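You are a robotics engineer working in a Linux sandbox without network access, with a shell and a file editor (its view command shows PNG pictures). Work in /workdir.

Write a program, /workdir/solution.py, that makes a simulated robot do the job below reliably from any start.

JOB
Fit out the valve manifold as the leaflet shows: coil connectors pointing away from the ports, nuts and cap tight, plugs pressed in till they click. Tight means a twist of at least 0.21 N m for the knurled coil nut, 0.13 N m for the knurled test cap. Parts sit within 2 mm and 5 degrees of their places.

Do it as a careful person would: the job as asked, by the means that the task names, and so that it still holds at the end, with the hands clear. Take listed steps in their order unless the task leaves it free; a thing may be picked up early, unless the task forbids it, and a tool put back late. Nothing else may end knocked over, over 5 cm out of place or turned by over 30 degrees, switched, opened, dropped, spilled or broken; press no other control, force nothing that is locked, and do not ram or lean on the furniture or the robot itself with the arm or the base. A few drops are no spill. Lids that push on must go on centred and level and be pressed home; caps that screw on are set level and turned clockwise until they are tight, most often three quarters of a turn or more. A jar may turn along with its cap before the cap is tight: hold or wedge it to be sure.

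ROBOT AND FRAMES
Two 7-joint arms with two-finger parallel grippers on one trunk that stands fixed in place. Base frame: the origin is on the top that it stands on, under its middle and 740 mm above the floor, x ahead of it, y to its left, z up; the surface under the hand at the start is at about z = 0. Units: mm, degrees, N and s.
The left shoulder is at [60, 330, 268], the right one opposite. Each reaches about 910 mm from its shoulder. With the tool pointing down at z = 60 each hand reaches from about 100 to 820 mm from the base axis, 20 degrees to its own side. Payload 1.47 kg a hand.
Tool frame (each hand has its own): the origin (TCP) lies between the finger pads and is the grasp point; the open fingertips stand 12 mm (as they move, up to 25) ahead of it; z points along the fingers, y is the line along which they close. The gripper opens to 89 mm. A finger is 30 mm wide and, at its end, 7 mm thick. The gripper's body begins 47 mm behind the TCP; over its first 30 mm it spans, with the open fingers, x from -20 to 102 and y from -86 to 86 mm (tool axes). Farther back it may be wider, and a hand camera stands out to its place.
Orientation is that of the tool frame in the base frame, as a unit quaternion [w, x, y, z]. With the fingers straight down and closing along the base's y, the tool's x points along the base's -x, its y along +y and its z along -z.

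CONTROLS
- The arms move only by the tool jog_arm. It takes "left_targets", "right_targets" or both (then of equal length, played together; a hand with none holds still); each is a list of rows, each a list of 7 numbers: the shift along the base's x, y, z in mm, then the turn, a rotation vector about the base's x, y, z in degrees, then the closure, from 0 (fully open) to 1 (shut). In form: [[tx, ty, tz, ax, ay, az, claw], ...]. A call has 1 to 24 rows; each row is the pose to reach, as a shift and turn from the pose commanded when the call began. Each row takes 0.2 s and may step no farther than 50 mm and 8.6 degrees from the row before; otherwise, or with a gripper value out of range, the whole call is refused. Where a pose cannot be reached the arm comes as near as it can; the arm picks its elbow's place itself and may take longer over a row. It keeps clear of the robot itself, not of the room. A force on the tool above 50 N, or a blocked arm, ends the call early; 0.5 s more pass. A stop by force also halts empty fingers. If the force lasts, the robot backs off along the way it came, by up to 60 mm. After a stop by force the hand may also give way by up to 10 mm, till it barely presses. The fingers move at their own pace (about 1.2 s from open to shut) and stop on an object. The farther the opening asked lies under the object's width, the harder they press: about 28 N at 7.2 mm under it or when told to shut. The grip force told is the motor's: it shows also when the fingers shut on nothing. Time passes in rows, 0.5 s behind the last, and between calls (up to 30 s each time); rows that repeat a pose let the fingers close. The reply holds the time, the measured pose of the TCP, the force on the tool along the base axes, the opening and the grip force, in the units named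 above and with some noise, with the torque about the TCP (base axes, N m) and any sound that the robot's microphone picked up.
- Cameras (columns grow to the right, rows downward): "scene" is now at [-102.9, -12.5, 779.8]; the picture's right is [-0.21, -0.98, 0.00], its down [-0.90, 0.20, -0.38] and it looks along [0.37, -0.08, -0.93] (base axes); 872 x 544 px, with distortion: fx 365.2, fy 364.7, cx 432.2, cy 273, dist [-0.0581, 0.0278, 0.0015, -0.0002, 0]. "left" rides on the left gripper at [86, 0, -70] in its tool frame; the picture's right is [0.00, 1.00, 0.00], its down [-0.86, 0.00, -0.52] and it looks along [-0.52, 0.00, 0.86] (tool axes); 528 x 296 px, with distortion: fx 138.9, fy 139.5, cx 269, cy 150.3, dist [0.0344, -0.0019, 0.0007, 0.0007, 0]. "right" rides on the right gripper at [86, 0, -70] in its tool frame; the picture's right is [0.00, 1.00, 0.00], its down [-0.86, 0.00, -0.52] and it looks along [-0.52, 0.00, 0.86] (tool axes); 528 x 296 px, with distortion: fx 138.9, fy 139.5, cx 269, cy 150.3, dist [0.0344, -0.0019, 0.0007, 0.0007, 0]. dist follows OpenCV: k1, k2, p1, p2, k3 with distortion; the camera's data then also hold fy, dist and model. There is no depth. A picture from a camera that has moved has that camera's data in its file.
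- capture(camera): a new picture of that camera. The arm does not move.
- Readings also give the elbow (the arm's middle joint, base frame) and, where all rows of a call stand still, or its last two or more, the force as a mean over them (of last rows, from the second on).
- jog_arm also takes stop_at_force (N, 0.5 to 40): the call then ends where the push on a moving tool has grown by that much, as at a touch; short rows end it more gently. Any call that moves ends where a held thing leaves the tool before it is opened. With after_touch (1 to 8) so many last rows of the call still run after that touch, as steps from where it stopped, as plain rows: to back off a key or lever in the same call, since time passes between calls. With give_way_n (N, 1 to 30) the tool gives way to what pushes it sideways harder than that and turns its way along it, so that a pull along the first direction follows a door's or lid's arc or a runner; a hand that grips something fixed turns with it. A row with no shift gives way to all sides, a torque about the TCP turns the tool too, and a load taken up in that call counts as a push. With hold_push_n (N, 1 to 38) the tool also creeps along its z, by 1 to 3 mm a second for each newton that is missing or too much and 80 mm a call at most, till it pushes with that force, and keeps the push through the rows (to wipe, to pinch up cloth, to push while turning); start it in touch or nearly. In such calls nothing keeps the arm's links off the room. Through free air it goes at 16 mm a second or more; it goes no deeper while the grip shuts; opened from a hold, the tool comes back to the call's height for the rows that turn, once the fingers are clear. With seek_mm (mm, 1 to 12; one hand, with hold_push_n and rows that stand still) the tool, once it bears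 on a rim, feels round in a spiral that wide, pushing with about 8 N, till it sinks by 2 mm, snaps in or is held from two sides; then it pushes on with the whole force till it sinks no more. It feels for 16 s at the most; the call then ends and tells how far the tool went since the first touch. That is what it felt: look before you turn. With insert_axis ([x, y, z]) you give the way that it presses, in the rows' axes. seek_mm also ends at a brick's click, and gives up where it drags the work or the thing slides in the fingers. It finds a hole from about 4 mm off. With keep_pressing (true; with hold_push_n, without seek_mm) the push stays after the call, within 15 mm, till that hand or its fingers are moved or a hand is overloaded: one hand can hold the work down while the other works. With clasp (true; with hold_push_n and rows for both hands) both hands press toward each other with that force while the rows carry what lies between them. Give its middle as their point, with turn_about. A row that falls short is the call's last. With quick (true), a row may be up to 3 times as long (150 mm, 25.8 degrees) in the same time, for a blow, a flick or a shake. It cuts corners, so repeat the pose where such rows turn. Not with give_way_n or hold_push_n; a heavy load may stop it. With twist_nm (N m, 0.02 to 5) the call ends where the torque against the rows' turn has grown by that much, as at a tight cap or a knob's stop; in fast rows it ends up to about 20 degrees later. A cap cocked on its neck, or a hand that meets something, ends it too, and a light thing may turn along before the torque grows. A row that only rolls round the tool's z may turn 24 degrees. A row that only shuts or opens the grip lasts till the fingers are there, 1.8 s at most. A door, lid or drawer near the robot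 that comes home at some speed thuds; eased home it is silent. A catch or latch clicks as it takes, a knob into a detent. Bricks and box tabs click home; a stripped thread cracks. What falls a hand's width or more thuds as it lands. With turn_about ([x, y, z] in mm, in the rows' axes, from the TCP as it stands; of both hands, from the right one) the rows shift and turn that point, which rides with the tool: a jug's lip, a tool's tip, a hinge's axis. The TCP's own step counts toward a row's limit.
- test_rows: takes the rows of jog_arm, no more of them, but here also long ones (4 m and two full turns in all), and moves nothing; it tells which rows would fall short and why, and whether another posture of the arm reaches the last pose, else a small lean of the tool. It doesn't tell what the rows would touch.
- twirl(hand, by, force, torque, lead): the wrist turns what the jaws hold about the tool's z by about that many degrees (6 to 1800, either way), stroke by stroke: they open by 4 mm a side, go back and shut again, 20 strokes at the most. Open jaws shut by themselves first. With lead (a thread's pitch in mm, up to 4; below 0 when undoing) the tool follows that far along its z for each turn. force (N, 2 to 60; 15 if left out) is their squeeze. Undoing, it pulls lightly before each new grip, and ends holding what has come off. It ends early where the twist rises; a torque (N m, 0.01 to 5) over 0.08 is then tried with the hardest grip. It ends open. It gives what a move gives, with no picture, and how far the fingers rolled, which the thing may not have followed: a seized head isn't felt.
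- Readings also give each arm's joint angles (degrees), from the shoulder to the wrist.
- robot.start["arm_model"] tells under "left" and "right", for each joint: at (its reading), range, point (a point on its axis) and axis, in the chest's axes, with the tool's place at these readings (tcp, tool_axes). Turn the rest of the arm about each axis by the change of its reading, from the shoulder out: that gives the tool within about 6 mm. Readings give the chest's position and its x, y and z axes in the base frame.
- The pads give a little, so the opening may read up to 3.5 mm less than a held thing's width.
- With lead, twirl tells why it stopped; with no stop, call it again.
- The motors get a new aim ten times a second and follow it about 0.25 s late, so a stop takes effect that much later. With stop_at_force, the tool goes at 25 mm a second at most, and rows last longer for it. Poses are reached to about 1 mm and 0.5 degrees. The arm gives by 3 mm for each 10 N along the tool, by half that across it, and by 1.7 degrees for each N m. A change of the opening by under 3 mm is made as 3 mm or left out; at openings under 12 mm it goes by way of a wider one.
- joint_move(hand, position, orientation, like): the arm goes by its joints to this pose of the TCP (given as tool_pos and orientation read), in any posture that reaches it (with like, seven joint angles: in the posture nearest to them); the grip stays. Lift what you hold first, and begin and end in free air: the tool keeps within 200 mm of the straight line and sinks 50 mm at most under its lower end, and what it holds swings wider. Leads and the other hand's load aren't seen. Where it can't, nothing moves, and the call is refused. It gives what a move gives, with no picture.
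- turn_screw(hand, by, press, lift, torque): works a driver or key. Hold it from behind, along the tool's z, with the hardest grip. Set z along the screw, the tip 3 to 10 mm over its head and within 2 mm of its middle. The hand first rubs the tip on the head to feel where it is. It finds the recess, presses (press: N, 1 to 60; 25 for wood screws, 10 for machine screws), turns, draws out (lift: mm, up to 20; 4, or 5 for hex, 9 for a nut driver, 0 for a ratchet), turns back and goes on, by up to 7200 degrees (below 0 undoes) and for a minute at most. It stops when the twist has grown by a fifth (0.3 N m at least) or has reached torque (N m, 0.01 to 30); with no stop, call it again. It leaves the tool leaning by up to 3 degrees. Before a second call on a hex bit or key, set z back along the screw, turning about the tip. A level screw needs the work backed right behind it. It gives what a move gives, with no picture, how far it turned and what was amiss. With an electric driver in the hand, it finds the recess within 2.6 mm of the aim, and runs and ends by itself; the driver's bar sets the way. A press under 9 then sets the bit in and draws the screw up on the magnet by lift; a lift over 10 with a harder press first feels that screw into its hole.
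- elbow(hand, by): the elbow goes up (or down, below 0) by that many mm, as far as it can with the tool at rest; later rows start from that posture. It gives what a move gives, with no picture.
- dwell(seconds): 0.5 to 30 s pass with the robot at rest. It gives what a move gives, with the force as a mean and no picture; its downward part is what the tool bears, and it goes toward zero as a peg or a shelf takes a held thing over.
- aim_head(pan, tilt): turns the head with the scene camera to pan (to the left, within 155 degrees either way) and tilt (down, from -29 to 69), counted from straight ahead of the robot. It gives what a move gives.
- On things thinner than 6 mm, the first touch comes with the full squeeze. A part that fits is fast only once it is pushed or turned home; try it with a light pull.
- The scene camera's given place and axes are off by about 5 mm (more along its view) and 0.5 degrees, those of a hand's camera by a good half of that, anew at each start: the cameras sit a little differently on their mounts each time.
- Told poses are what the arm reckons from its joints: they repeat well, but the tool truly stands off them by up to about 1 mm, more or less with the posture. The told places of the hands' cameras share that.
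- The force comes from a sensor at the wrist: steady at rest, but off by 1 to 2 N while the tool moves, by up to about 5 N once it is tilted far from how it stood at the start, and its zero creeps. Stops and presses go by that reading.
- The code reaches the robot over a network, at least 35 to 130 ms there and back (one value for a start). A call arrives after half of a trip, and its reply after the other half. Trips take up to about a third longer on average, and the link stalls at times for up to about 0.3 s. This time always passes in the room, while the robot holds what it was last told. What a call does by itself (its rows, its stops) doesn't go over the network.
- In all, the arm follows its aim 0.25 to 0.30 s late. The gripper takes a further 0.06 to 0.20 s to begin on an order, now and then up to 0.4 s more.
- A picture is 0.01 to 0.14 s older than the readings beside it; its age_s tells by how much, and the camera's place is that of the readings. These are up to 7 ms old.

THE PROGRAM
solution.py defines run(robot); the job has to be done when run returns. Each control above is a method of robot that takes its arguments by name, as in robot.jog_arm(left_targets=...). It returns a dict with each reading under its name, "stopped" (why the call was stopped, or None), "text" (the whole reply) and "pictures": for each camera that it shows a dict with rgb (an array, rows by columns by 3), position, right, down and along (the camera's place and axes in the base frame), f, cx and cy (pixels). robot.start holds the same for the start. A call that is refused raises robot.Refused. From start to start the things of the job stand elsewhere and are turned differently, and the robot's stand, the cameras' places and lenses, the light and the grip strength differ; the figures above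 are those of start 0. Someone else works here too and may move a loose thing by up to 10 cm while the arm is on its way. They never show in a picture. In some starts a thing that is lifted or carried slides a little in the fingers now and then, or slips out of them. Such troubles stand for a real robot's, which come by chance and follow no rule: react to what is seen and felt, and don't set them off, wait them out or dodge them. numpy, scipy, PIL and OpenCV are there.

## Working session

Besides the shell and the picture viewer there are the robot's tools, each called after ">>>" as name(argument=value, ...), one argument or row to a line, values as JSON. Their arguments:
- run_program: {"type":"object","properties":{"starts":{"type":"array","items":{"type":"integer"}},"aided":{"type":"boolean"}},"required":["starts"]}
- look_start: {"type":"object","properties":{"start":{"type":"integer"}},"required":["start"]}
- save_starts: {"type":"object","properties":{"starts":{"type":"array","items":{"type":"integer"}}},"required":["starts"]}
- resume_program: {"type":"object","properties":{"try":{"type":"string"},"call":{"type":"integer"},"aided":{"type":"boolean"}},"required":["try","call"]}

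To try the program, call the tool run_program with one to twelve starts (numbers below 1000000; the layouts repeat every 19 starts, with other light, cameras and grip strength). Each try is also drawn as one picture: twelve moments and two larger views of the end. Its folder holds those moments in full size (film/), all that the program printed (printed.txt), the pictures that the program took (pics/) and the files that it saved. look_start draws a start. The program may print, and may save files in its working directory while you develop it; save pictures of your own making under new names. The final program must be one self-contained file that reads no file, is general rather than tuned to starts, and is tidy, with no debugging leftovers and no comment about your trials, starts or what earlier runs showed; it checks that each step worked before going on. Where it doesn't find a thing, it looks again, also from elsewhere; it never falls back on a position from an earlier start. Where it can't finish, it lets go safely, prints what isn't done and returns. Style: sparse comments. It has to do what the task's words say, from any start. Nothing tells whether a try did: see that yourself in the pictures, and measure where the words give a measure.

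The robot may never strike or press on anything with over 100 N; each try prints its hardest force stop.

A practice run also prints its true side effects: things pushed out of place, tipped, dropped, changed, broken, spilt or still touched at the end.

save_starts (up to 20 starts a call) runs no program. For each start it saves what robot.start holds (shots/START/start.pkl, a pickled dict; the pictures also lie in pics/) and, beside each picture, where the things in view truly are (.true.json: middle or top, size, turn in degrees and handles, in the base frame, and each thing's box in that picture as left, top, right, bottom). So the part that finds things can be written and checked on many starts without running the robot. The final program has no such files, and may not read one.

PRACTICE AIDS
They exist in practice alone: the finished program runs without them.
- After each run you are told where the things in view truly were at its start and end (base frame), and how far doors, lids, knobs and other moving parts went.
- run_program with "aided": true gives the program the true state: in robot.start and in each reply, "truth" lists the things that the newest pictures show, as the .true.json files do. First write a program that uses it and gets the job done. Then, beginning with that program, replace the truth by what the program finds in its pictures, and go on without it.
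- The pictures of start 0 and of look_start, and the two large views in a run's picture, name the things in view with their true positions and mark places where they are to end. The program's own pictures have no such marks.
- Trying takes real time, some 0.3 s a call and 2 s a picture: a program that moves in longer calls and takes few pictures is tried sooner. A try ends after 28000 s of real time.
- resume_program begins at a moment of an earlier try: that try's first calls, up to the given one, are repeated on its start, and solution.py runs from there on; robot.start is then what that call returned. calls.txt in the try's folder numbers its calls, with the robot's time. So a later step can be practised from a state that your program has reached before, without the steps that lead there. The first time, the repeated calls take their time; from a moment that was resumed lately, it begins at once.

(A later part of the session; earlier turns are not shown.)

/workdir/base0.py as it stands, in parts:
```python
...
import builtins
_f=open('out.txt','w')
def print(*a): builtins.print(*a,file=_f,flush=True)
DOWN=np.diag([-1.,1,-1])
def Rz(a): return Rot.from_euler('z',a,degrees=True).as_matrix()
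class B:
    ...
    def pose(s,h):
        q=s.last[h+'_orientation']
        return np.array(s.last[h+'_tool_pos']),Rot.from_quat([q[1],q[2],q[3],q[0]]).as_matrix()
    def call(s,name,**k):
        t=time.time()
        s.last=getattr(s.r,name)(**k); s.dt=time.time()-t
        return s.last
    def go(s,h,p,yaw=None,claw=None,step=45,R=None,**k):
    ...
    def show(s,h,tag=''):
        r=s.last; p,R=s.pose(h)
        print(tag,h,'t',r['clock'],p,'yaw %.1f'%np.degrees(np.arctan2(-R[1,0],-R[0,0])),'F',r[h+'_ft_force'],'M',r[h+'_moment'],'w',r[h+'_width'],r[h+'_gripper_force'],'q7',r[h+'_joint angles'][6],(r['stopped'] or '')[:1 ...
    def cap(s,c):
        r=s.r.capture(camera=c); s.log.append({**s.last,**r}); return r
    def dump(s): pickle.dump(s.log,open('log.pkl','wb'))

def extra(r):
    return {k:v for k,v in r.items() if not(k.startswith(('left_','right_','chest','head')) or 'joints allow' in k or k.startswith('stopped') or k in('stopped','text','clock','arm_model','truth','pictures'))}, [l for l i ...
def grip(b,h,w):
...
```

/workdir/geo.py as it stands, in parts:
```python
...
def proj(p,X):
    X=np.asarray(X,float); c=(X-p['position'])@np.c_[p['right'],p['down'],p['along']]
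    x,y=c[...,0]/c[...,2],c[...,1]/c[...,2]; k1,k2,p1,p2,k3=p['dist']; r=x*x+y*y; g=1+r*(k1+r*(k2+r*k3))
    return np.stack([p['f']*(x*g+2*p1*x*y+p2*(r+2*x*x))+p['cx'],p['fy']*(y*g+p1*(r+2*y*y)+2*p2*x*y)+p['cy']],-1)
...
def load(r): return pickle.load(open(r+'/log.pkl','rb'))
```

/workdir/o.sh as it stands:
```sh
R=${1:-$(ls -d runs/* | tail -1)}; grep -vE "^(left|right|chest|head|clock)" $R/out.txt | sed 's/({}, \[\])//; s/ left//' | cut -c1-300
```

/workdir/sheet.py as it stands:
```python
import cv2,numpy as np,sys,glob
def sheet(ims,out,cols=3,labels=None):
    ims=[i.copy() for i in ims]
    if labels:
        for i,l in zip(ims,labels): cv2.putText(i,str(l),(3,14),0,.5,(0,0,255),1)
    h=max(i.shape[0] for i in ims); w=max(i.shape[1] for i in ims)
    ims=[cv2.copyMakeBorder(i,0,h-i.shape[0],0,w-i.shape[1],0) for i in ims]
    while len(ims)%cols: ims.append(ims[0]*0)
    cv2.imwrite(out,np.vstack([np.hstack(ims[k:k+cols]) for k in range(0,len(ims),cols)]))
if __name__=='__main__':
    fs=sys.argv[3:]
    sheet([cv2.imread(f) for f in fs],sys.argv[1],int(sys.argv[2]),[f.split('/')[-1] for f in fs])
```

View /workdir/v/a.png

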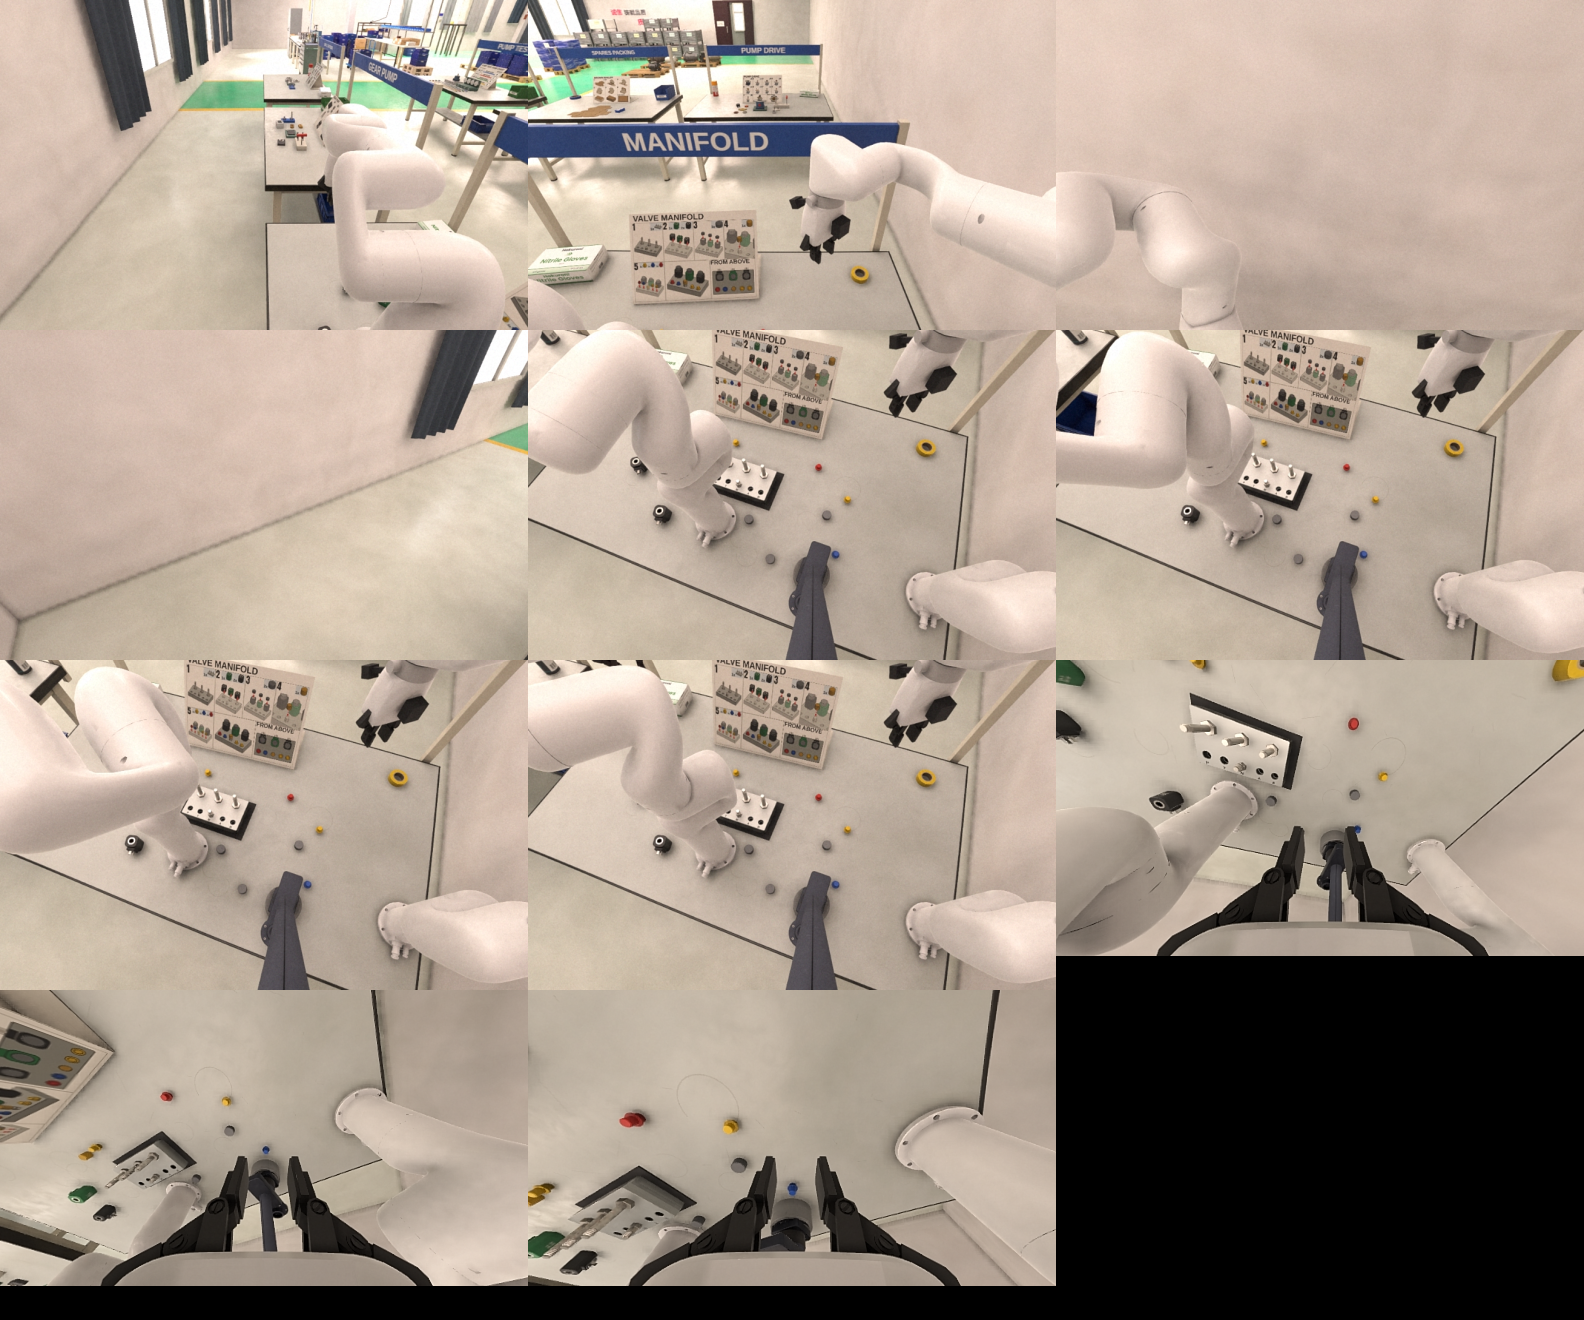

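```bash
cd /workdir; cat >> base0.py <<'E'
BASE={'left':np.array([60,330.]),'right':np.array([60,-330.])}
def polar(b,h):
    p,R=b.pose(h); d=p[:2]-BASE[h]; phi=np.degrees(np.arctan2(d[1],d[0])); yaw=np.degrees(np.arctan2(-R[1,0],-R[0,0]))
    q=b.last[h+'_joint angles'][6]; g=180+(q if h=='left' else -q); rel=(yaw-phi-g+180)%360-180+g
    return np.array([np.hypot(*d),phi,p[2],rel])
def cart(h,c): return np.r_[BASE[h]+c[0]*np.array([np.cos(np.radians(c[1])),np.sin(np.radians(c[1]))]),c[2],c[1]+c[3]]
def pgo(b,h,c):
    a=polar(b,h); c=np.array(c,float)
    n=int(max(abs(cart(h,c)[3]-cart(h,a)[3])/8,np.hypot(np.radians(c[1]-a[1])*max(a[0],c[0]),np.hypot(c[0]-a[0],c[2]-a[2]))/45))+1
    P=[cart(h,a+(c-a)*i/n) for i in range(n+1)]
    for k in range(0,n,21):
        b.call('jog_arm',**{h+'_targets':[[*map(float,(p-P[k])[:3]),0,0,float((p-P[k])[3]),b.claw[h]] for p in P[k+1:k+22]]})
    print(h,b.last[h+'_tool_pos'],b.last[h+'_joint angles'],b.last[h+'_elbow'])
def test(b,h,pts):
    s=cart(h,polar(b,h)); t=time.time()
    r=b.r.test_rows(**{h+'_targets':[[*map(float,(np.array(p)-s)[:3]),0,0,float(p[3]-s[3]),b.claw[h]] for p in pts]})
    print('TEST',np.round(pts[-1]),r['text'].replace(' hand would fall short','').replace('the arm would ','').replace('reaches the last pose','').replace(' mm and 0.0 degrees','').replace('degrees about the base axes',''))
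def fk(m,q):
    R=np.eye(3); t=np.zeros(3); pts=[]
    for p,a,q0,qi in zip(m['point'],m['axis'],m['at'],q):
        p=np.array(p); pts.append(R@p+t+[0,0,267.9]); Ri=Rot.from_rotvec(np.array(a)/np.linalg.norm(a)*(qi-q0),degrees=True).as_matrix()
        t=t+R@(p-Ri@p); R=R@Ri
    return R@m['tcp']+t+[0,0,267.9],R@np.array(m['tool_axes']).T,np.array(pts)
def jm(b,h,p,R,like=None):
    q=Rot.from_matrix(R).as_quat(); k={'like':list(map(float,like))} if like is not None else {}
    try:
        b.call('joint_move',hand=h,position=list(map(float,p)),orientation=[float(q[3]),*map(float,q[:3])],**k); print('JM',h,b.last[h+'_tool_pos'],b.last[h+'_joint angles'],b.last[h+'_elbow'],b.last['clock'],b.last['stopped'])
    except b.r.Refused as e: print('refused',e)
E
python3 - <<'E'
exec(open('base0.py').read().replace("_f=open('out.txt','w')","import sys;_f=sys.stdout"))
from scipy.optimize import least_squares
from geo import proj
d=pickle.load(open('shots/6/start.pkl','rb')); m=d['arm_model']['left']
for q4 in ([10,-45,-90,110],[10,-45,-110,110],[10,-30,-90,120],[-170,30,60,110],[-170,45,90,110],[-165,30,0,130],[90,-30,170,110]):
    r=least_squares(lambda w:np.r_[fk(m,[*q4,*w,0])[1][:2,2],1+fk(m,[*q4,*w,0])[1][2,2]],[0,80]); q=[*q4,*r.x,0]
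    p,R,pts=fk(m,q); print(np.round(q),p,pts[3],pts[4])
# wall
L=pickle.load(open('runs/013_start6/log.pkl','rb'))
import cv2
def ray(p,u,v):
    x=cv2.undistortPoints(np.array([[[u,v]]],float),np.array([[p['f'],0,p['cx']],[0,p['fy'],p['cy']],[0,0,1]]),np.array(p['dist']))[0,0]
    return p['right']*x[0]+p['down']*x[1]+p['along']
k=872/528
for i,u,v,z in [(4,975-528,600-330,-740),(4,980-528,470-330,-740),(4,968-528,437-330,0),(3,200,545-330,-740),(3,20,618-330,-740),(1,885-528,250,0),(1,940-528,300,-740)]:
    p=L[i]['pictures']['scene']; r=ray(p,u*k,v*k); print(i,p['position']+r*(z-p['position'][2])/r[2])
p=L[1]['pictures']['scene']
for u,v in ((700-528,156),(700-528,124)):
    r=ray(p,u*k,v*k); print(p['position']+r*(680-p['position'][0])/r[0])
E
```

```text
[ 10. -45. -90. 110. -47.  76.   0.] [-12.25 824.6  197.  ] [-134.99  417.65  475.06] [-43.69 755.29 443.77]
[  10.  -45. -110.  110.  -49.   62.    0.] [-128.96  823.04  100.06] [-148.05  416.72  462.36] [-143.37  748.3   346.83]
[ 10. -30. -90. 120. -34.  64.   0.] [ 67.69 796.74 184.74] [-75.24 407.12 521.64] [ 34.24 728.37 431.51]
[-170.   30.   60.  110.  -31.   58.    0.] [-181.37  799.31  136.32] [-98.8  404.19 508.53] [-173.16  723.64  383.1 ]
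[-170.   45.   90.  110.  -47.   76.    0.] [-12.19 824.67 197.01] [-134.96  417.73  475.08] [-43.64 755.36 443.79]
[-165.   30.    0.  130.   -0.   20.    0.] [-382.48  448.52  -46.68] [-125.43  379.67  495.42] [-308.95  428.85  200.1 ]
[ 90. -30. 170. 110.   8.  41.   0.] [-28.8  869.97  39.2 ] [ 50.79 521.3  495.82] [ -9.7  796.29 285.97]
4 [ 288.02 -919.61 -740.  ]
4 [1148.56 -895.79 -740.  ]
4 [ 670.32 -399.93    0.  ]
3 [-1814.54   374.53  -740.  ]
3 [-1771.91  -834.17  -740.  ]
1 [ 680.37 -389.13    0.  ]
1 [ 927.42 -963.   -740.  ]
[680.   288.92 434.61]
[680.   270.54 544.25]
```

```bash
cd /workdir; cat base0.py > solution.py; cat >> solution.py <<'E'
from scipy.optimize import least_squares
def run(robot):
    b=B(robot); b.claw={'left':.7,'right':.7}; m=robot.start['arm_model']
    pgo(b,'left',[400,89,350,180]); pgo(b,'right',[450,45,300,150])
    def probes():
        for y in (226,300,374):
            test(b,'right',[[330,y,200,180],[330,y,70,180],[150,y,70,180]])
    for q4 in ([10,-35,-70,95],[-170,30,50,85],[70,-30,150,85],[-120,35,0,75],[40,-40,-120,85]):
        r=least_squares(lambda w:np.r_[fk(m['left'],[*q4,*w,0])[1][:2,2],1+fk(m['left'],[*q4,*w,0])[1][2,2]],[0,80]); q=[*q4,*r.x,0]
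        p,R,pts=fk(m['left'],q); print(np.round(q),p)
        jm(b,'left',p,R,q); probes()
    b.cap('scene')
    pgo(b,'right',[400,0,350,180])
    jm(b,'left',[60,730,350],Rz(270)@DOWN,[-90,-15,0,113,0,82,0])
    pgo(b,'left',[300,20,300,180])
    for y in (226,300,374):
        test(b,'left',[[330,y,200,180],[330,y,70,180],[150,y,70,180]])
    b.dump()
E
```

```text
(no output)
```

>>> run_program(
  starts=[6],
  aided=true,
)

```text
start 6: the program ran to its end; ended at 31 s after 29 calls; force stops 0; side effects: none; picture: runs/014_start6/film.png
truly, at the start (base frame, mm): solenoid coil middle [136.0, 654.0, 22.0], turned 126.0 degrees; solenoid coil middle [251.0, 617.0, 22.0], turned -38.0 degrees; solenoid coil middle [9.0, 488.0, 22.0], turned 103.0 degrees; knurled coil nut middle [5.0, 125.0, 8.0], turned 125.0 degrees; knurled coil nut middle [95.0, 232.0, 8.0], turned -162.0 degrees; knurled coil nut middle [190.0, 9.0, 8.0], turned 93.0 degrees; knurled test cap middle [337.0, 446.0, 10.0], turned -6.0 degrees; port plug middle [344.0, 84.0, 12.0], turned 19.0 degrees; port plug middle [81.0, -50.0, 12.0], turned 40.0 degrees; port plug middle [262.0, -38.0, 12.0], turned 58.0 degrees; port plug middle [340.0, 388.0, 12.0], turned -48.0 degrees; leaflet middle [544.0, 323.0, 133.0], turned -87.0 degrees; valve manifold middle [215.0, 300.0, 50.0], turned -90.0 degrees
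truly, at the end (base frame, mm): solenoid coil middle [136.0, 654.0, 22.0], turned 126.0 degrees; solenoid coil middle [251.0, 617.0, 22.0], turned -38.0 degrees; solenoid coil middle [9.0, 488.0, 22.0], turned 103.0 degrees; knurled coil nut middle [5.0, 125.0, 8.0], turned 125.0 degrees; knurled coil nut middle [95.0, 232.0, 8.0], turned -162.0 degrees; knurled coil nut middle [190.0, 9.0, 8.0], turned 93.0 degrees; knurled test cap middle [337.0, 446.0, 10.0], turned -6.0 degrees; port plug middle [344.0, 84.0, 12.0], turned 19.0 degrees; port plug middle [81.0, -50.0, 12.0], turned 40.0 degrees; port plug middle [262.0, -38.0, 12.0], turned 58.0 degrees; port plug middle [340.0, 388.0, 12.0], turned -48.0 degrees; leaflet middle [544.0, 323.0, 133.0], turned -87.0 degrees; valve manifold middle [215.0, 300.0, 50.0], turned -90.0 degrees; insulating tape middle [550.0, -250.0, 10.0], turned -90.0 degrees
```

```bash
cd /workdir; sh o.sh >/dev/null; cut -c1-260 $(ls -d runs/* | tail -1)/out.txt
```

```text
left [66.8, 729.7, 350.0] [-74.0, -15.6, -12.7, 112.6, -3.6, 82.6, 3.1] [40.8, 305.0, 564.0]
right [377.9, -11.4, 300.0] [38.2, -5.7, 6.5, 111.3, 0.7, 74.4, 29.5] [73.9, -311.1, 565.1]
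[ 10. -35. -70.  95. -33.  97.   0.] [ 80.77 781.34 378.52]
JM left [81.1, 781.4, 378.6] [10.2, -35.0, -70.2, 94.8, -32.8, 97.3, 0.1] [-82.0, 406.1, 518.0] 10.2 None
TEST [150 226  70 180] every row is in reach
TEST [150 300  70 180] right: row 3 (row 3: meet the robot's body; short by 37.0; no clear posture  from here)
TEST [150 374  70 180] right: row 1, 2, 3 (row 1: the arm is stretched; short by 70.0 mm and 3.0 degrees; no clear posture  from here)
[-170.   30.   50.   85.  -23.   76.    0.] [-333.57  761.19  243.26]
JM left [-333.5, 761.1, 243.4] [-166.5, 28.0, 44.6, 85.3, -20.0, 74.8, -2.0] [-97.1, 406.0, 509.0] 14.6 None
TEST [150 226  70 180] every row is in reach
TEST [150 300  70 180] right: row 3 (row 3: meet the robot's body; short by 37.0; no clear posture  from here)
TEST [150 374  70 180] right: row 1, 2, 3 (row 1: the arm is stretched; short by 70.0 mm and 3.0 degrees; no clear posture  from here)
[ 70. -30. 150.  85.  16.  69.   0.] [-349.74  771.11  200.14]
refused it found no way there; nothing moved
TEST [150 226  70 180] every row is in reach
TEST [150 300  70 180] right: row 3 (row 3: meet the robot's body; short by 37.0; no clear posture  from here)
TEST [150 374  70 180] right: row 1, 2, 3 (row 1: the arm is stretched; short by 70.0 mm and 3.0 degrees; no clear posture  from here)
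[-120.   35.    0.   75.    0.   70.    0.] [-257.82  880.37  186.76]
JM left [-258.5, 880.2, 186.3] [-118.6, 35.2, -2.3, 74.6, 1.8, 70.3, -1.1] [-43.0, 515.2, 477.0] 17.4 None
TEST [150 226  70 180] every row is in reach
TEST [150 300  70 180] right: row 3 (row 3: meet the other arm; short by 48.0; no clear posture  from here)
TEST [150 374  70 180] right: row 1, 2, 3 (row 1: the arm is stretched; short by 70.0 mm and 3.0 degrees; no clear posture  from here)
[  40.  -40. -120.   85.  -35.   75.    0.] [-18.05 921.41 203.28]
JM left [-18.7, 920.8, 203.5] [40.0, -39.6, -120.6, 85.2, -34.4, 75.0, -0.5] [-70.0, 498.2, 477.0] 21.4 None
TEST [150 226  70 180] every row is in reach
TEST [150 300  70 180] right: row 3 (row 3: meet the robot's body; short by 37.0; no clear posture  from here)
TEST [150 374  70 180] right: row 1, 2, 3 (row 1: the arm is stretched; short by 70.0 mm and 3.0 degrees; no clear posture  from here)
right [459.2, -330.1, 349.7] [21.4, -16.2, -18.2, 112.7, -4.9, 82.8, 4.7] [35.2, -358.1, 562.9]
JM left [60.1, 730.4, 350.0] [-86.7, -15.2, -2.9, 112.7, -0.7, 82.3, 0.7] [55.9, 304.0, 565.0] 28.0 None
left [341.5, 431.8, 300.3] [-51.9, -39.8, 23.7, 136.2, 14.7, 81.2, -15.4] [-16.0, 198.9, 524.0]
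TEST [150 226  70 180] left: row 3 (row 3: joint 2, 4 at its end (1 is at the shoulder); short by 30.0; another posture of the arm )
TEST [150 300  70 180] left: row 3 (row 3: joint 2, 4 at its end (1 is at the shoulder); short by 67.0; no clear posture  from here)
TEST [150 374  70 180] left: row 3 (row 3: joint 2, 4 at its end (1 is at the shoulder); short by 63.0; no clear posture  from here)
```

```bash
cd /workdir; cat base0.py > solution.py; cat >> solution.py <<'E'
from scipy.optimize import least_squares
def run(robot):
    b=B(robot); b.claw={'left':.7,'right':.76}; m=robot.start['arm_model']
    pgo(b,'left',[400,89,350,180]); pgo(b,'right',[450,45,300,150])
    q=[10,-35,-70,95,-33,97,0]; p,R,pts=fk(m['left'],q); jm(b,'left',p,R,q)
    pgo(b,'right',[600,68,180,112])
    for yaw in (180,160,135,110,90,60,210,240,270):
        test(b,'right',[[250,280,150,yaw],[230,320,66,yaw],[130,330,66,yaw]])
    for z in (66,100,150,170):
        test(b,'right',[[241,300,z,180],[241+26,362+100,z,180]])
    b.go('right',[215,170,160],90,claw=1); b.go('right',[215,170,40],90,claw=1)
    b.go('right',[215,215,40],90,stop_at_force=5); 
    for i in range(4): b.call('jog_arm',right_targets=[[0,1,0,0,0,0,1]]*2); b.show('right')
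    b.call('jog_arm',right_targets=[[0,-20,0,0,0,0,1],[0,-20,40,0,0,0,1]]); b.show('right')
    b.dump()
E
```

```text
(no output)
```

>>> run_program(
  starts=[6],
  aided=true,
)

```text
start 6: the program ran to its end; ended at 24 s after 25 calls; force stops 0; side effects: none; picture: runs/015_start6/film.png
truly, at the start (base frame, mm): solenoid coil middle [136.0, 654.0, 22.0], turned 126.0 degrees; solenoid coil middle [251.0, 617.0, 22.0], turned -38.0 degrees; solenoid coil middle [9.0, 488.0, 22.0], turned 103.0 degrees; knurled coil nut middle [5.0, 125.0, 8.0], turned 125.0 degrees; knurled coil nut middle [95.0, 232.0, 8.0], turned -162.0 degrees; knurled coil nut middle [190.0, 9.0, 8.0], turned 93.0 degrees; knurled test cap middle [337.0, 446.0, 10.0], turned -6.0 degrees; port plug middle [344.0, 84.0, 12.0], turned 19.0 degrees; port plug middle [81.0, -50.0, 12.0], turned 40.0 degrees; port plug middle [262.0, -38.0, 12.0], turned 58.0 degrees; port plug middle [340.0, 388.0, 12.0], turned -48.0 degrees; leaflet middle [544.0, 323.0, 133.0], turned -87.0 degrees; valve manifold middle [215.0, 300.0, 50.0], turned -90.0 degrees
truly, at the end (base frame, mm): solenoid coil middle [136.0, 654.0, 22.0], turned 126.0 degrees; solenoid coil middle [251.0, 617.0, 22.0], turned -38.0 degrees; solenoid coil middle [9.0, 488.0, 22.0], turned 103.0 degrees; knurled coil nut middle [5.0, 125.0, 8.0], turned 125.0 degrees; knurled coil nut middle [95.0, 232.0, 8.0], turned -162.0 degrees; knurled coil nut middle [190.0, 9.0, 8.0], turned 93.0 degrees; knurled test cap middle [337.0, 446.0, 10.0], turned -6.0 degrees; port plug middle [344.0, 84.0, 12.0], turned 19.0 degrees; port plug middle [81.0, -50.0, 12.0], turned 40.0 degrees; port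 plug middle [262.0, -38.0, 12.0], turned 58.0 degrees; port plug middle [340.0, 388.0, 12.0], turned -48.0 degrees; valve manifold middle [215.0, 300.0, 50.0], turned -90.0 degrees; leaflet middle [544.0, 323.0, 133.0], turned -87.0 degrees
```

```bash
cd /workdir; sh o.sh | cut -c1-220
```

```text
JM [80.6, 782.0, 378.3] [10.0, -35.1, -70.0, 95.1, -33.1, 97.0, -0.1] [-83.0, 405.1, 518.0] 10.1 None
TEST [130 330  66 180] right: row 3 (row 3: meet the robot's body; short by 60.0; no clear posture  from here)
TEST [130 330  66 160] right: row 3 (row 3: meet the robot's body; short by 61.0; no clear posture  from here)
TEST [130 330  66 135] right: row 3 (row 3: meet the robot's body; short by 53.0; no clear posture  from here)
TEST [130 330  66 110] right: row 3 (row 3: meet the robot's body; short by 60.0; no clear posture  from here)
TEST [130 330  66  90] right: row 3 (row 3: meet the robot's body; short by 67.0; no clear posture  from here)
TEST [130 330  66  60] right: row 3 (row 3: meet the robot's body; short by 77.0; no clear posture  from here)
TEST [130 330  66 210] right: row 3 (row 3: meet the robot's body; short by 56.0; no clear posture  from here)
TEST [130 330  66 240] right: row 3 (row 3: meet the robot's body; short by 60.0; no clear posture  from here)
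TEST [130 330  66 270] right: row 3 (row 3: meet the robot's body; short by 67.0; no clear posture  from here)
TEST [267 462  66 180] right: row 2 (row 2: the arm is stretched; short by 95.0; no clear posture  from here)
TEST [267 462 100 180] right: row 2 (row 2: the arm is stretched; short by 98.0; no clear posture  from here)
TEST [267 462 150 180] right: row 2 (row 2: the arm is stretched; short by 107.0; no clear posture  from here)
TEST [267 462 170 180] right: row 2 (row 2: the arm is stretched; short by 111.0; no clear posture  from here)
 right t 15.5 [213.8 169.3 159.7] yaw 90.0 F [0.0, 0.1, -0.1] M [-0.01, 0.01, 0.01] w 0.0 22.8 q7 163.5  dt2.7 
 right t 16.9 [215.3 170.   39.7] yaw 90.1 F [-0.3, -0.1, 0.1] M [0.03, -0.05, 0.0] w 0.0 22.5 q7 164.0  dt2.0 
 right t 18.7 [215.9 190.   39.6] yaw 90.1 F [-0.3, -0.9, 0.7] M [0.01, -0.04, 0.0] w 0.0 22.8 q7 164.6 stopped in row 2 (right hand): the force on the tool changed by as much as was asked; the commanded pose now l dt1.6
 right t 19.7 [215.8 190.   39.6] yaw 90.0 F [0.8, -2.5, 0.9] M [0.0, -0.04, -0.02] w 0.0 22.1 q7 164.7  dt1.4 
 right t 20.6 [215.8 190.1  39.6] yaw 90.0 F [0.4, -5.9, 2.4] M [0.02, 0.0, -0.01] w 0.0 22.1 q7 164.7  dt1.4 
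 right t 21.6 [215.8 190.1  39.6] yaw 90.2 F [-1.0, -7.8, 3.4] M [0.04, -0.05, 0.01] w 0.0 22.4 q7 164.6  dt2.2 
 right t 22.5 [215.8 190.1  39.6] yaw 90.0 F [-0.3, -9.2, 4.2] M [0.01, -0.02, 0.0] w 0.0 22.4 q7 164.7  dt1.4 
 right t 23.6 [215.3 173.9  80. ] yaw 90.1 F [-0.3, 0.1, 0.0] M [-0.01, -0.05, 0.0] w 0.0 22.7 q7 163.8  dt1.6 
```

```bash
cd /workdir; ls; cat base0.py; cat geo.py; cat fitman.py
```

```text
base0.py
cal0.npy
fitman.py
geo.py
mont.py
o.sh
pics
runs
sheet.py
shots
show.py
solution.py
start0
v
import numpy as np, pickle, time
from scipy.spatial.transform import Rotation as Rot
np.set_printoptions(suppress=True,precision=2,linewidth=200)
import builtins
_f=open('out.txt','w')
def print(*a): builtins.print(*a,file=_f,flush=True)
DOWN=np.diag([-1.,1,-1])
def Rz(a): return Rot.from_euler('z',a,degrees=True).as_matrix()
class B:
    def __init__(s,robot):
        s.dt=0; s.r=robot; s.last=robot.start; s.claw={h:0. if robot.start[h+'_width']>85 else 1. for h in('left','right')}; s.log=[]
    def pose(s,h):
        q=s.last[h+'_orientation']
        return np.array(s.last[h+'_tool_pos']),Rot.from_quat([q[1],q[2],q[3],q[0]]).as_matrix()
    def call(s,name,**k):
        t=time.time()
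        s.last=getattr(s.r,name)(**k); s.dt=time.time()-t
        return s.last
    def go(s,h,p,yaw=None,claw=None,step=45,R=None,**k):
        p0,R0=s.pose(h)
        if R is None: R=R0 if yaw is None else Rz(yaw)@DOWN
        rv=Rot.from_matrix(R@R0.T).as_rotvec(degrees=True); d=np.array(p)-p0
        if claw is not None: s.claw[h]=claw
        n=int(max(1,np.ceil(np.linalg.norm(d)/step),np.ceil(np.linalg.norm(rv)/8.3)))
        rows=[[*map(float,d*i/n),*map(float,rv*i/n),s.claw[h]] for i in range(1,n+1)]
        if not k and n<24: rows.append(rows[-1])
        r=s.call('jog_arm',**{h+'_targets':rows[:24]},**k)
        if n>24 and not r['stopped']: return s.go(h,p,R=R,step=step,**k)
        s.show(h); return r
    def show(s,h,tag=''):
        r=s.last; p,R=s.pose(h)
        print(tag,h,'t',r['clock'],p,'yaw %.1f'%np.degrees(np.arctan2(-R[1,0],-R[0,0])),'F',r[h+'_ft_force'],'M',r[h+'_moment'],'w',r[h+'_width'],r[h+'_gripper_force'],'q7',r[h+'_joint angles'][6],(r['stopped'] or '')[:110],'dt%.1f'%s.dt,extra(r))
    def cap(s,c):
        r=s.r.capture(camera=c); s.log.append({**s.last,**r}); return r
    def dump(s): pickle.dump(s.log,open('log.pkl','wb'))

def extra(r):
    return {k:v for k,v in r.items() if not(k.startswith(('left_','right_','chest','head')) or 'joints allow' in k or k.startswith('stopped') or k in('stopped','text','clock','arm_model','truth','pictures'))}, [l for l in r['text'].split('\n') if ':' not in l and l]
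def grip(b,h,w):
    c=1. if w<=0 else float(np.clip(1-(w-1)/87.8,0,1)); b.claw[h]=c
    b.call('jog_arm',**{h+'_targets':[[0,0,0,0,0,0,c]]}); b.show(h,'grip%g'%w)
def rel(b,h,d,**k): return b.go(h,b.pose(h)[0]+d,**k)
BASE={'left':np.array([60,330.]),'right':np.array([60,-330.])}
def polar(b,h):
    p,R=b.pose(h); d=p[:2]-BASE[h]; phi=np.degrees(np.arctan2(d[1],d[0])); yaw=np.degrees(np.arctan2(-R[1,0],-R[0,0]))
    q=b.last[h+'_joint angles'][6]; g=180+(q if h=='left' else -q); rel=(yaw-phi-g+180)%360-180+g
    return np.array([np.hypot(*d),phi,p[2],rel])
def cart(h,c): return np.r_[BASE[h]+c[0]*np.array([np.cos(np.radians(c[1])),np.sin(np.radians(c[1]))]),c[2],c[1]+c[3]]
def pgo(b,h,c):
    a=polar(b,h); c=np.array(c,float)
    n=int(max(abs(cart(h,c)[3]-cart(h,a)[3])/8,np.hypot(np.radians(c[1]-a[1])*max(a[0],c[0]),np.hypot(c[0]-a[0],c[2]-a[2]))/45))+1
    P=[cart(h,a+(c-a)*i/n) for i in range(n+1)]
    for k in range(0,n,21):
        b.call('jog_arm',**{h+'_targets':[[*map(float,(p-P[k])[:3]),0,0,float((p-P[k])[3]),b.claw[h]] for p in P[k+1:k+22]]})
    print(h,b.last[h+'_tool_pos'],b.last[h+'_joint angles'],b.last[h+'_elbow'])
def test(b,h,pts):
    s=cart(h,polar(b,h)); t=time.time()
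    r=b.r.test_rows(**{h+'_targets':[[*map(float,(np.array(p)-s)[:3]),0,0,float(p[3]-s[3]),b.claw[h]] for p in pts]})
    print('TEST',np.round(pts[-1]),r['text'].replace(' hand would fall short','').replace('the arm would ','').replace('reaches the last pose','').replace(' mm and 0.0 degrees','').replace('degrees about the base axes',''))
def fk(m,q):
    R=np.eye(3); t=np.zeros(3); pts=[]
    for p,a,q0,qi in zip(m['point'],m['axis'],m['at'],q):
        p=np.array(p); pts.append(R@p+t+[0,0,267.9]); Ri=Rot.from_rotvec(np.array(a)/np.linalg.norm(a)*(qi-q0),degrees=True).as_matrix()
        t=t+R@(p-Ri@p); R=R@Ri
    return R@m['tcp']+t+[0,0,267.9],R@np.array(m['tool_axes']).T,np.array(pts)
def jm(b,h,p,R,like=None):
    q=Rot.from_matrix(R).as_quat(); k={'like':list(map(float,like))} if like is not None else {}
    try:
        b.call('joint_move',hand=h,position=list(map(float,p)),orientation=[float(q[3]),*map(float,q[:3])],**k); print('JM',h,b.last[h+'_tool_pos'],b.last[h+'_joint angles'],b.last[h+'_elbow'],b.last['clock'],b.last['stopped'])
    except b.r.Refused as e: print('refused',e)
import numpy as np,cv2,pickle
from scipy.spatial.transform import Rotation as Rot
np.set_printoptions(suppress=True,precision=2,linewidth=200)
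def proj(p,X):
    X=np.asarray(X,float); c=(X-p['position'])@np.c_[p['right'],p['down'],p['along']]
    x,y=c[...,0]/c[...,2],c[...,1]/c[...,2]; k1,k2,p1,p2,k3=p['dist']; r=x*x+y*y; g=1+r*(k1+r*(k2+r*k3))
    return np.stack([p['f']*(x*g+2*p1*x*y+p2*(r+2*x*x))+p['cx'],p['fy']*(y*g+p1*(r+2*y*y)+2*p2*x*y)+p['cy']],-1)
def rect(p,o,u,v,ur,vr,k=4,grid=10):
    U,V=np.meshgrid(np.arange(ur[0],ur[1],1/k),np.arange(vr[0],vr[1],1/k))
    uv=proj(p,np.array(o)+U[...,None]*np.array(u)+V[...,None]*np.array(v)).astype('f4')
    im=cv2.remap(np.ascontiguousarray(p['rgb'][:,:,::-1]),uv[...,0],uv[...,1],cv2.INTER_CUBIC)
    if grid:
        for a in range(int(np.ceil(ur[0]/grid))*grid,int(ur[1]),grid):
            for b in range(int(np.ceil(vr[0]/grid))*grid,int(vr[1]),grid):
                cv2.circle(im,(int((a-ur[0])*k),int((b-vr[0])*k)),1,(0,0,255) if a and b else (0,255,0),-1)
            if a%(2*grid)==0: cv2.putText(im,str(a),(int((a-ur[0])*k)-8,12),0,.4,(255,0,0))
        for b in range(int(np.ceil(vr[0]/grid))*grid,int(vr[1]),grid):
            if b%(2*grid)==0: cv2.putText(im,str(b),(0,int((b-vr[0])*k)+4),0,.4,(255,0,0))
    return im
def pose(l,h):
    q=l[h+'_orientation']; return np.array(l[h+'_tool_pos']),Rot.from_quat([q[1],q[2],q[3],q[0]]).as_matrix()
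def load(r): return pickle.load(open(r+'/log.pkl','rb'))
from geo import *
from scipy.optimize import least_squares
from scipy.ndimage import map_coordinates as mc
from sheet import sheet
import sys
def corr(p,c):
    A=np.c_[p['right'],p['down'],p['along']]; A2=A@Rot.from_rotvec(c[3:6],degrees=True).as_matrix()
    return {**p,'position':p['position']+A@c[:3],'right':A2[:,0],'down':A2[:,1],'along':A2[:,2],'f':p['f']*(1+c[6]/100),'fy':p['fy']*(1+c[7]/100)}
def circ(x,y,z,r,n=24):
    a=np.arange(n)*2*np.pi/n; N=np.c_[np.cos(a),np.sin(a),0*a]; return np.array([x,y,z])+r*N,N
def line(a,b,N,n):
    t=np.linspace(.08,.92,n)[:,None]; return np.array(a)*(1-t)+np.array(b)*t,np.tile(N,(n,1))
G=dict(top=39,px=-32,p1=40,p2=75,pr=8.5,hx=55,hy=95,sx=27,sy=64,sz=97,sr=5.5,mx=70,my=110,tz=62,tr=6,hexz=44,hexr=12,bias=0)
K=list(G)
def model(g):
    F=[]
    for y in (-g['p2'],-g['p1'],g['p1'],g['p2']): F.append((*circ(g['px'],y,g['top'],g['pr']),1,'port'))
    for s in(-1,1):
        F.append((*line([s*g['hx'],-90,g['top']],[s*g['hx'],90,g['top']],[s,0,0],20),-1,'top'))
        F.append((*line([-50,s*g['hy'],g['top']],[50,s*g['hy'],g['top']],[0,s,0],12),-1,'top'))
        F.append((*line([s*g['mx'],-100,3],[s*g['mx'],100,3],[s,0,0],20),1,'mat'))
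        F.append((*line([-60,s*g['my'],3],[60,s*g['my'],3],[0,s,0],12),1,'mat'))
    for y in (-g['sy'],0,g['sy']):
        F.append((*circ(g['sx'],y,g['sz'],g['sr'],16),0,'stem'))
        for k in range(6):
            a=np.radians(30+60*k); N=np.array([np.cos(a),np.sin(a),0]); T=np.cross([0,0,1],N); c=np.array([g['sx'],y,g['hexz']])+N*g['hexr']
            F.append((*line(c-T*5,c+T*5,N,3),-1,'hex'))
    F.append((*circ(g['px'],0,g['tz'],g['tr'],16),0,'test'))
    return np.vstack([f[0] for f in F]),np.vstack([f[1] for f in F]),np.concatenate([[f[2]]*len(f[0]) for f in F]),np.concatenate([[f[3]]*len(f[0]) for f in F])
def place(X,m): return X@Rot.from_euler('z',m[2],degrees=True).as_matrix().T+[m[0],m[1],0]
P=[l['pictures']['left'] for l in load('runs/006_start0')[:10]]+[l['pictures']['left'] for l in load('runs/005_start0')[7:15]]
gr=[cv2.cvtColor(p['rgb'],cv2.COLOR_RGB2GRAY).astype(float) for p in P]
x=np.r_[np.zeros(8),265,-50,0,[G[k] for k in K]]
for w in (5,4,3,2,2,1.5,1.5):
    X,N,S,nm=model(dict(zip(K,x[11:]))); obs=[]
    T=np.cross([0,0,1],N)
    for p,g in zip(P,gr):
        q=corr(p,x); uv=proj(q,place(X,x[8:11])); t=proj(q,place(X+.1*T,x[8:11]))-uv; o=proj(q,place(X+.1*N,x[8:11]))-uv
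        n=np.c_[t[:,1],-t[:,0]]; n/=np.linalg.norm(n,axis=1)[:,None]; n*=np.sign((n*o).sum(1))[:,None]
        s=np.arange(-w,w+.01,.125); pts=uv[:,None]+s[None,:,None]*n[:,None]
        f=lambda a: mc(g,[a[...,1],a[...,0]],order=3,mode='nearest')
        d=f(pts+.6*n[:,None])-f(pts-.6*n[:,None]); d=np.where(S[:,None]==0,abs(d),d*S[:,None])
        k=d.argmax(1); ok=(d.max(1)>14)&(k>0)&(k<len(s)-1)&(uv>5).all(1)&(uv[:,0]<522)&(uv[:,1]<178)
        obs.append((ok,(uv+s[k][:,None]*n),n))
    def res(x):
        X=place(model(dict(zip(K,x[11:])))[0],x[8:11])
        return np.concatenate([(((proj(corr(p,x),X)-e)*n).sum(1)+x[-1]*S)[ok] for p,(ok,e,n) in zip(P,obs)]+[[(x[11+K.index('hx')]-55)*10,(x[11+K.index('sz')]-97)*10]])
    r=least_squares(res,x,loss='cauchy',f_scale=w/6); x=r.x
    print(w,np.median(abs(r.fun)),len(r.fun))
print(x[:11]); print({k:round(v,2) for k,v in zip(K,x[11:].tolist())})
i=0
for (ok,e,n) in obs:
    f=r.fun[i:i+ok.sum()]; i+=ok.sum(); print(' '.join('%s %.2f'%(k,np.median(abs(f[nm[ok]==k]))) for k in ('port','top','mat','stem','hex','test') if (nm[ok]==k).any()))
out=[]
for j in (0,3,6,12):
    im=cv2.resize(P[j]['rgb'][:,:,::-1],None,fx=3,fy=3,interpolation=cv2.INTER_CUBIC)
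    for u in proj(corr(P[j],x),place(model(dict(zip(K,x[11:])))[0],x[8:11])): cv2.circle(im,tuple(int(round(a*3+1)) for a in u),1,(0,0,255),-1)
    out.append(im[:560,400:1200])
sheet(out,'v/a.png',2); np.save('cal0.npy',x)
```

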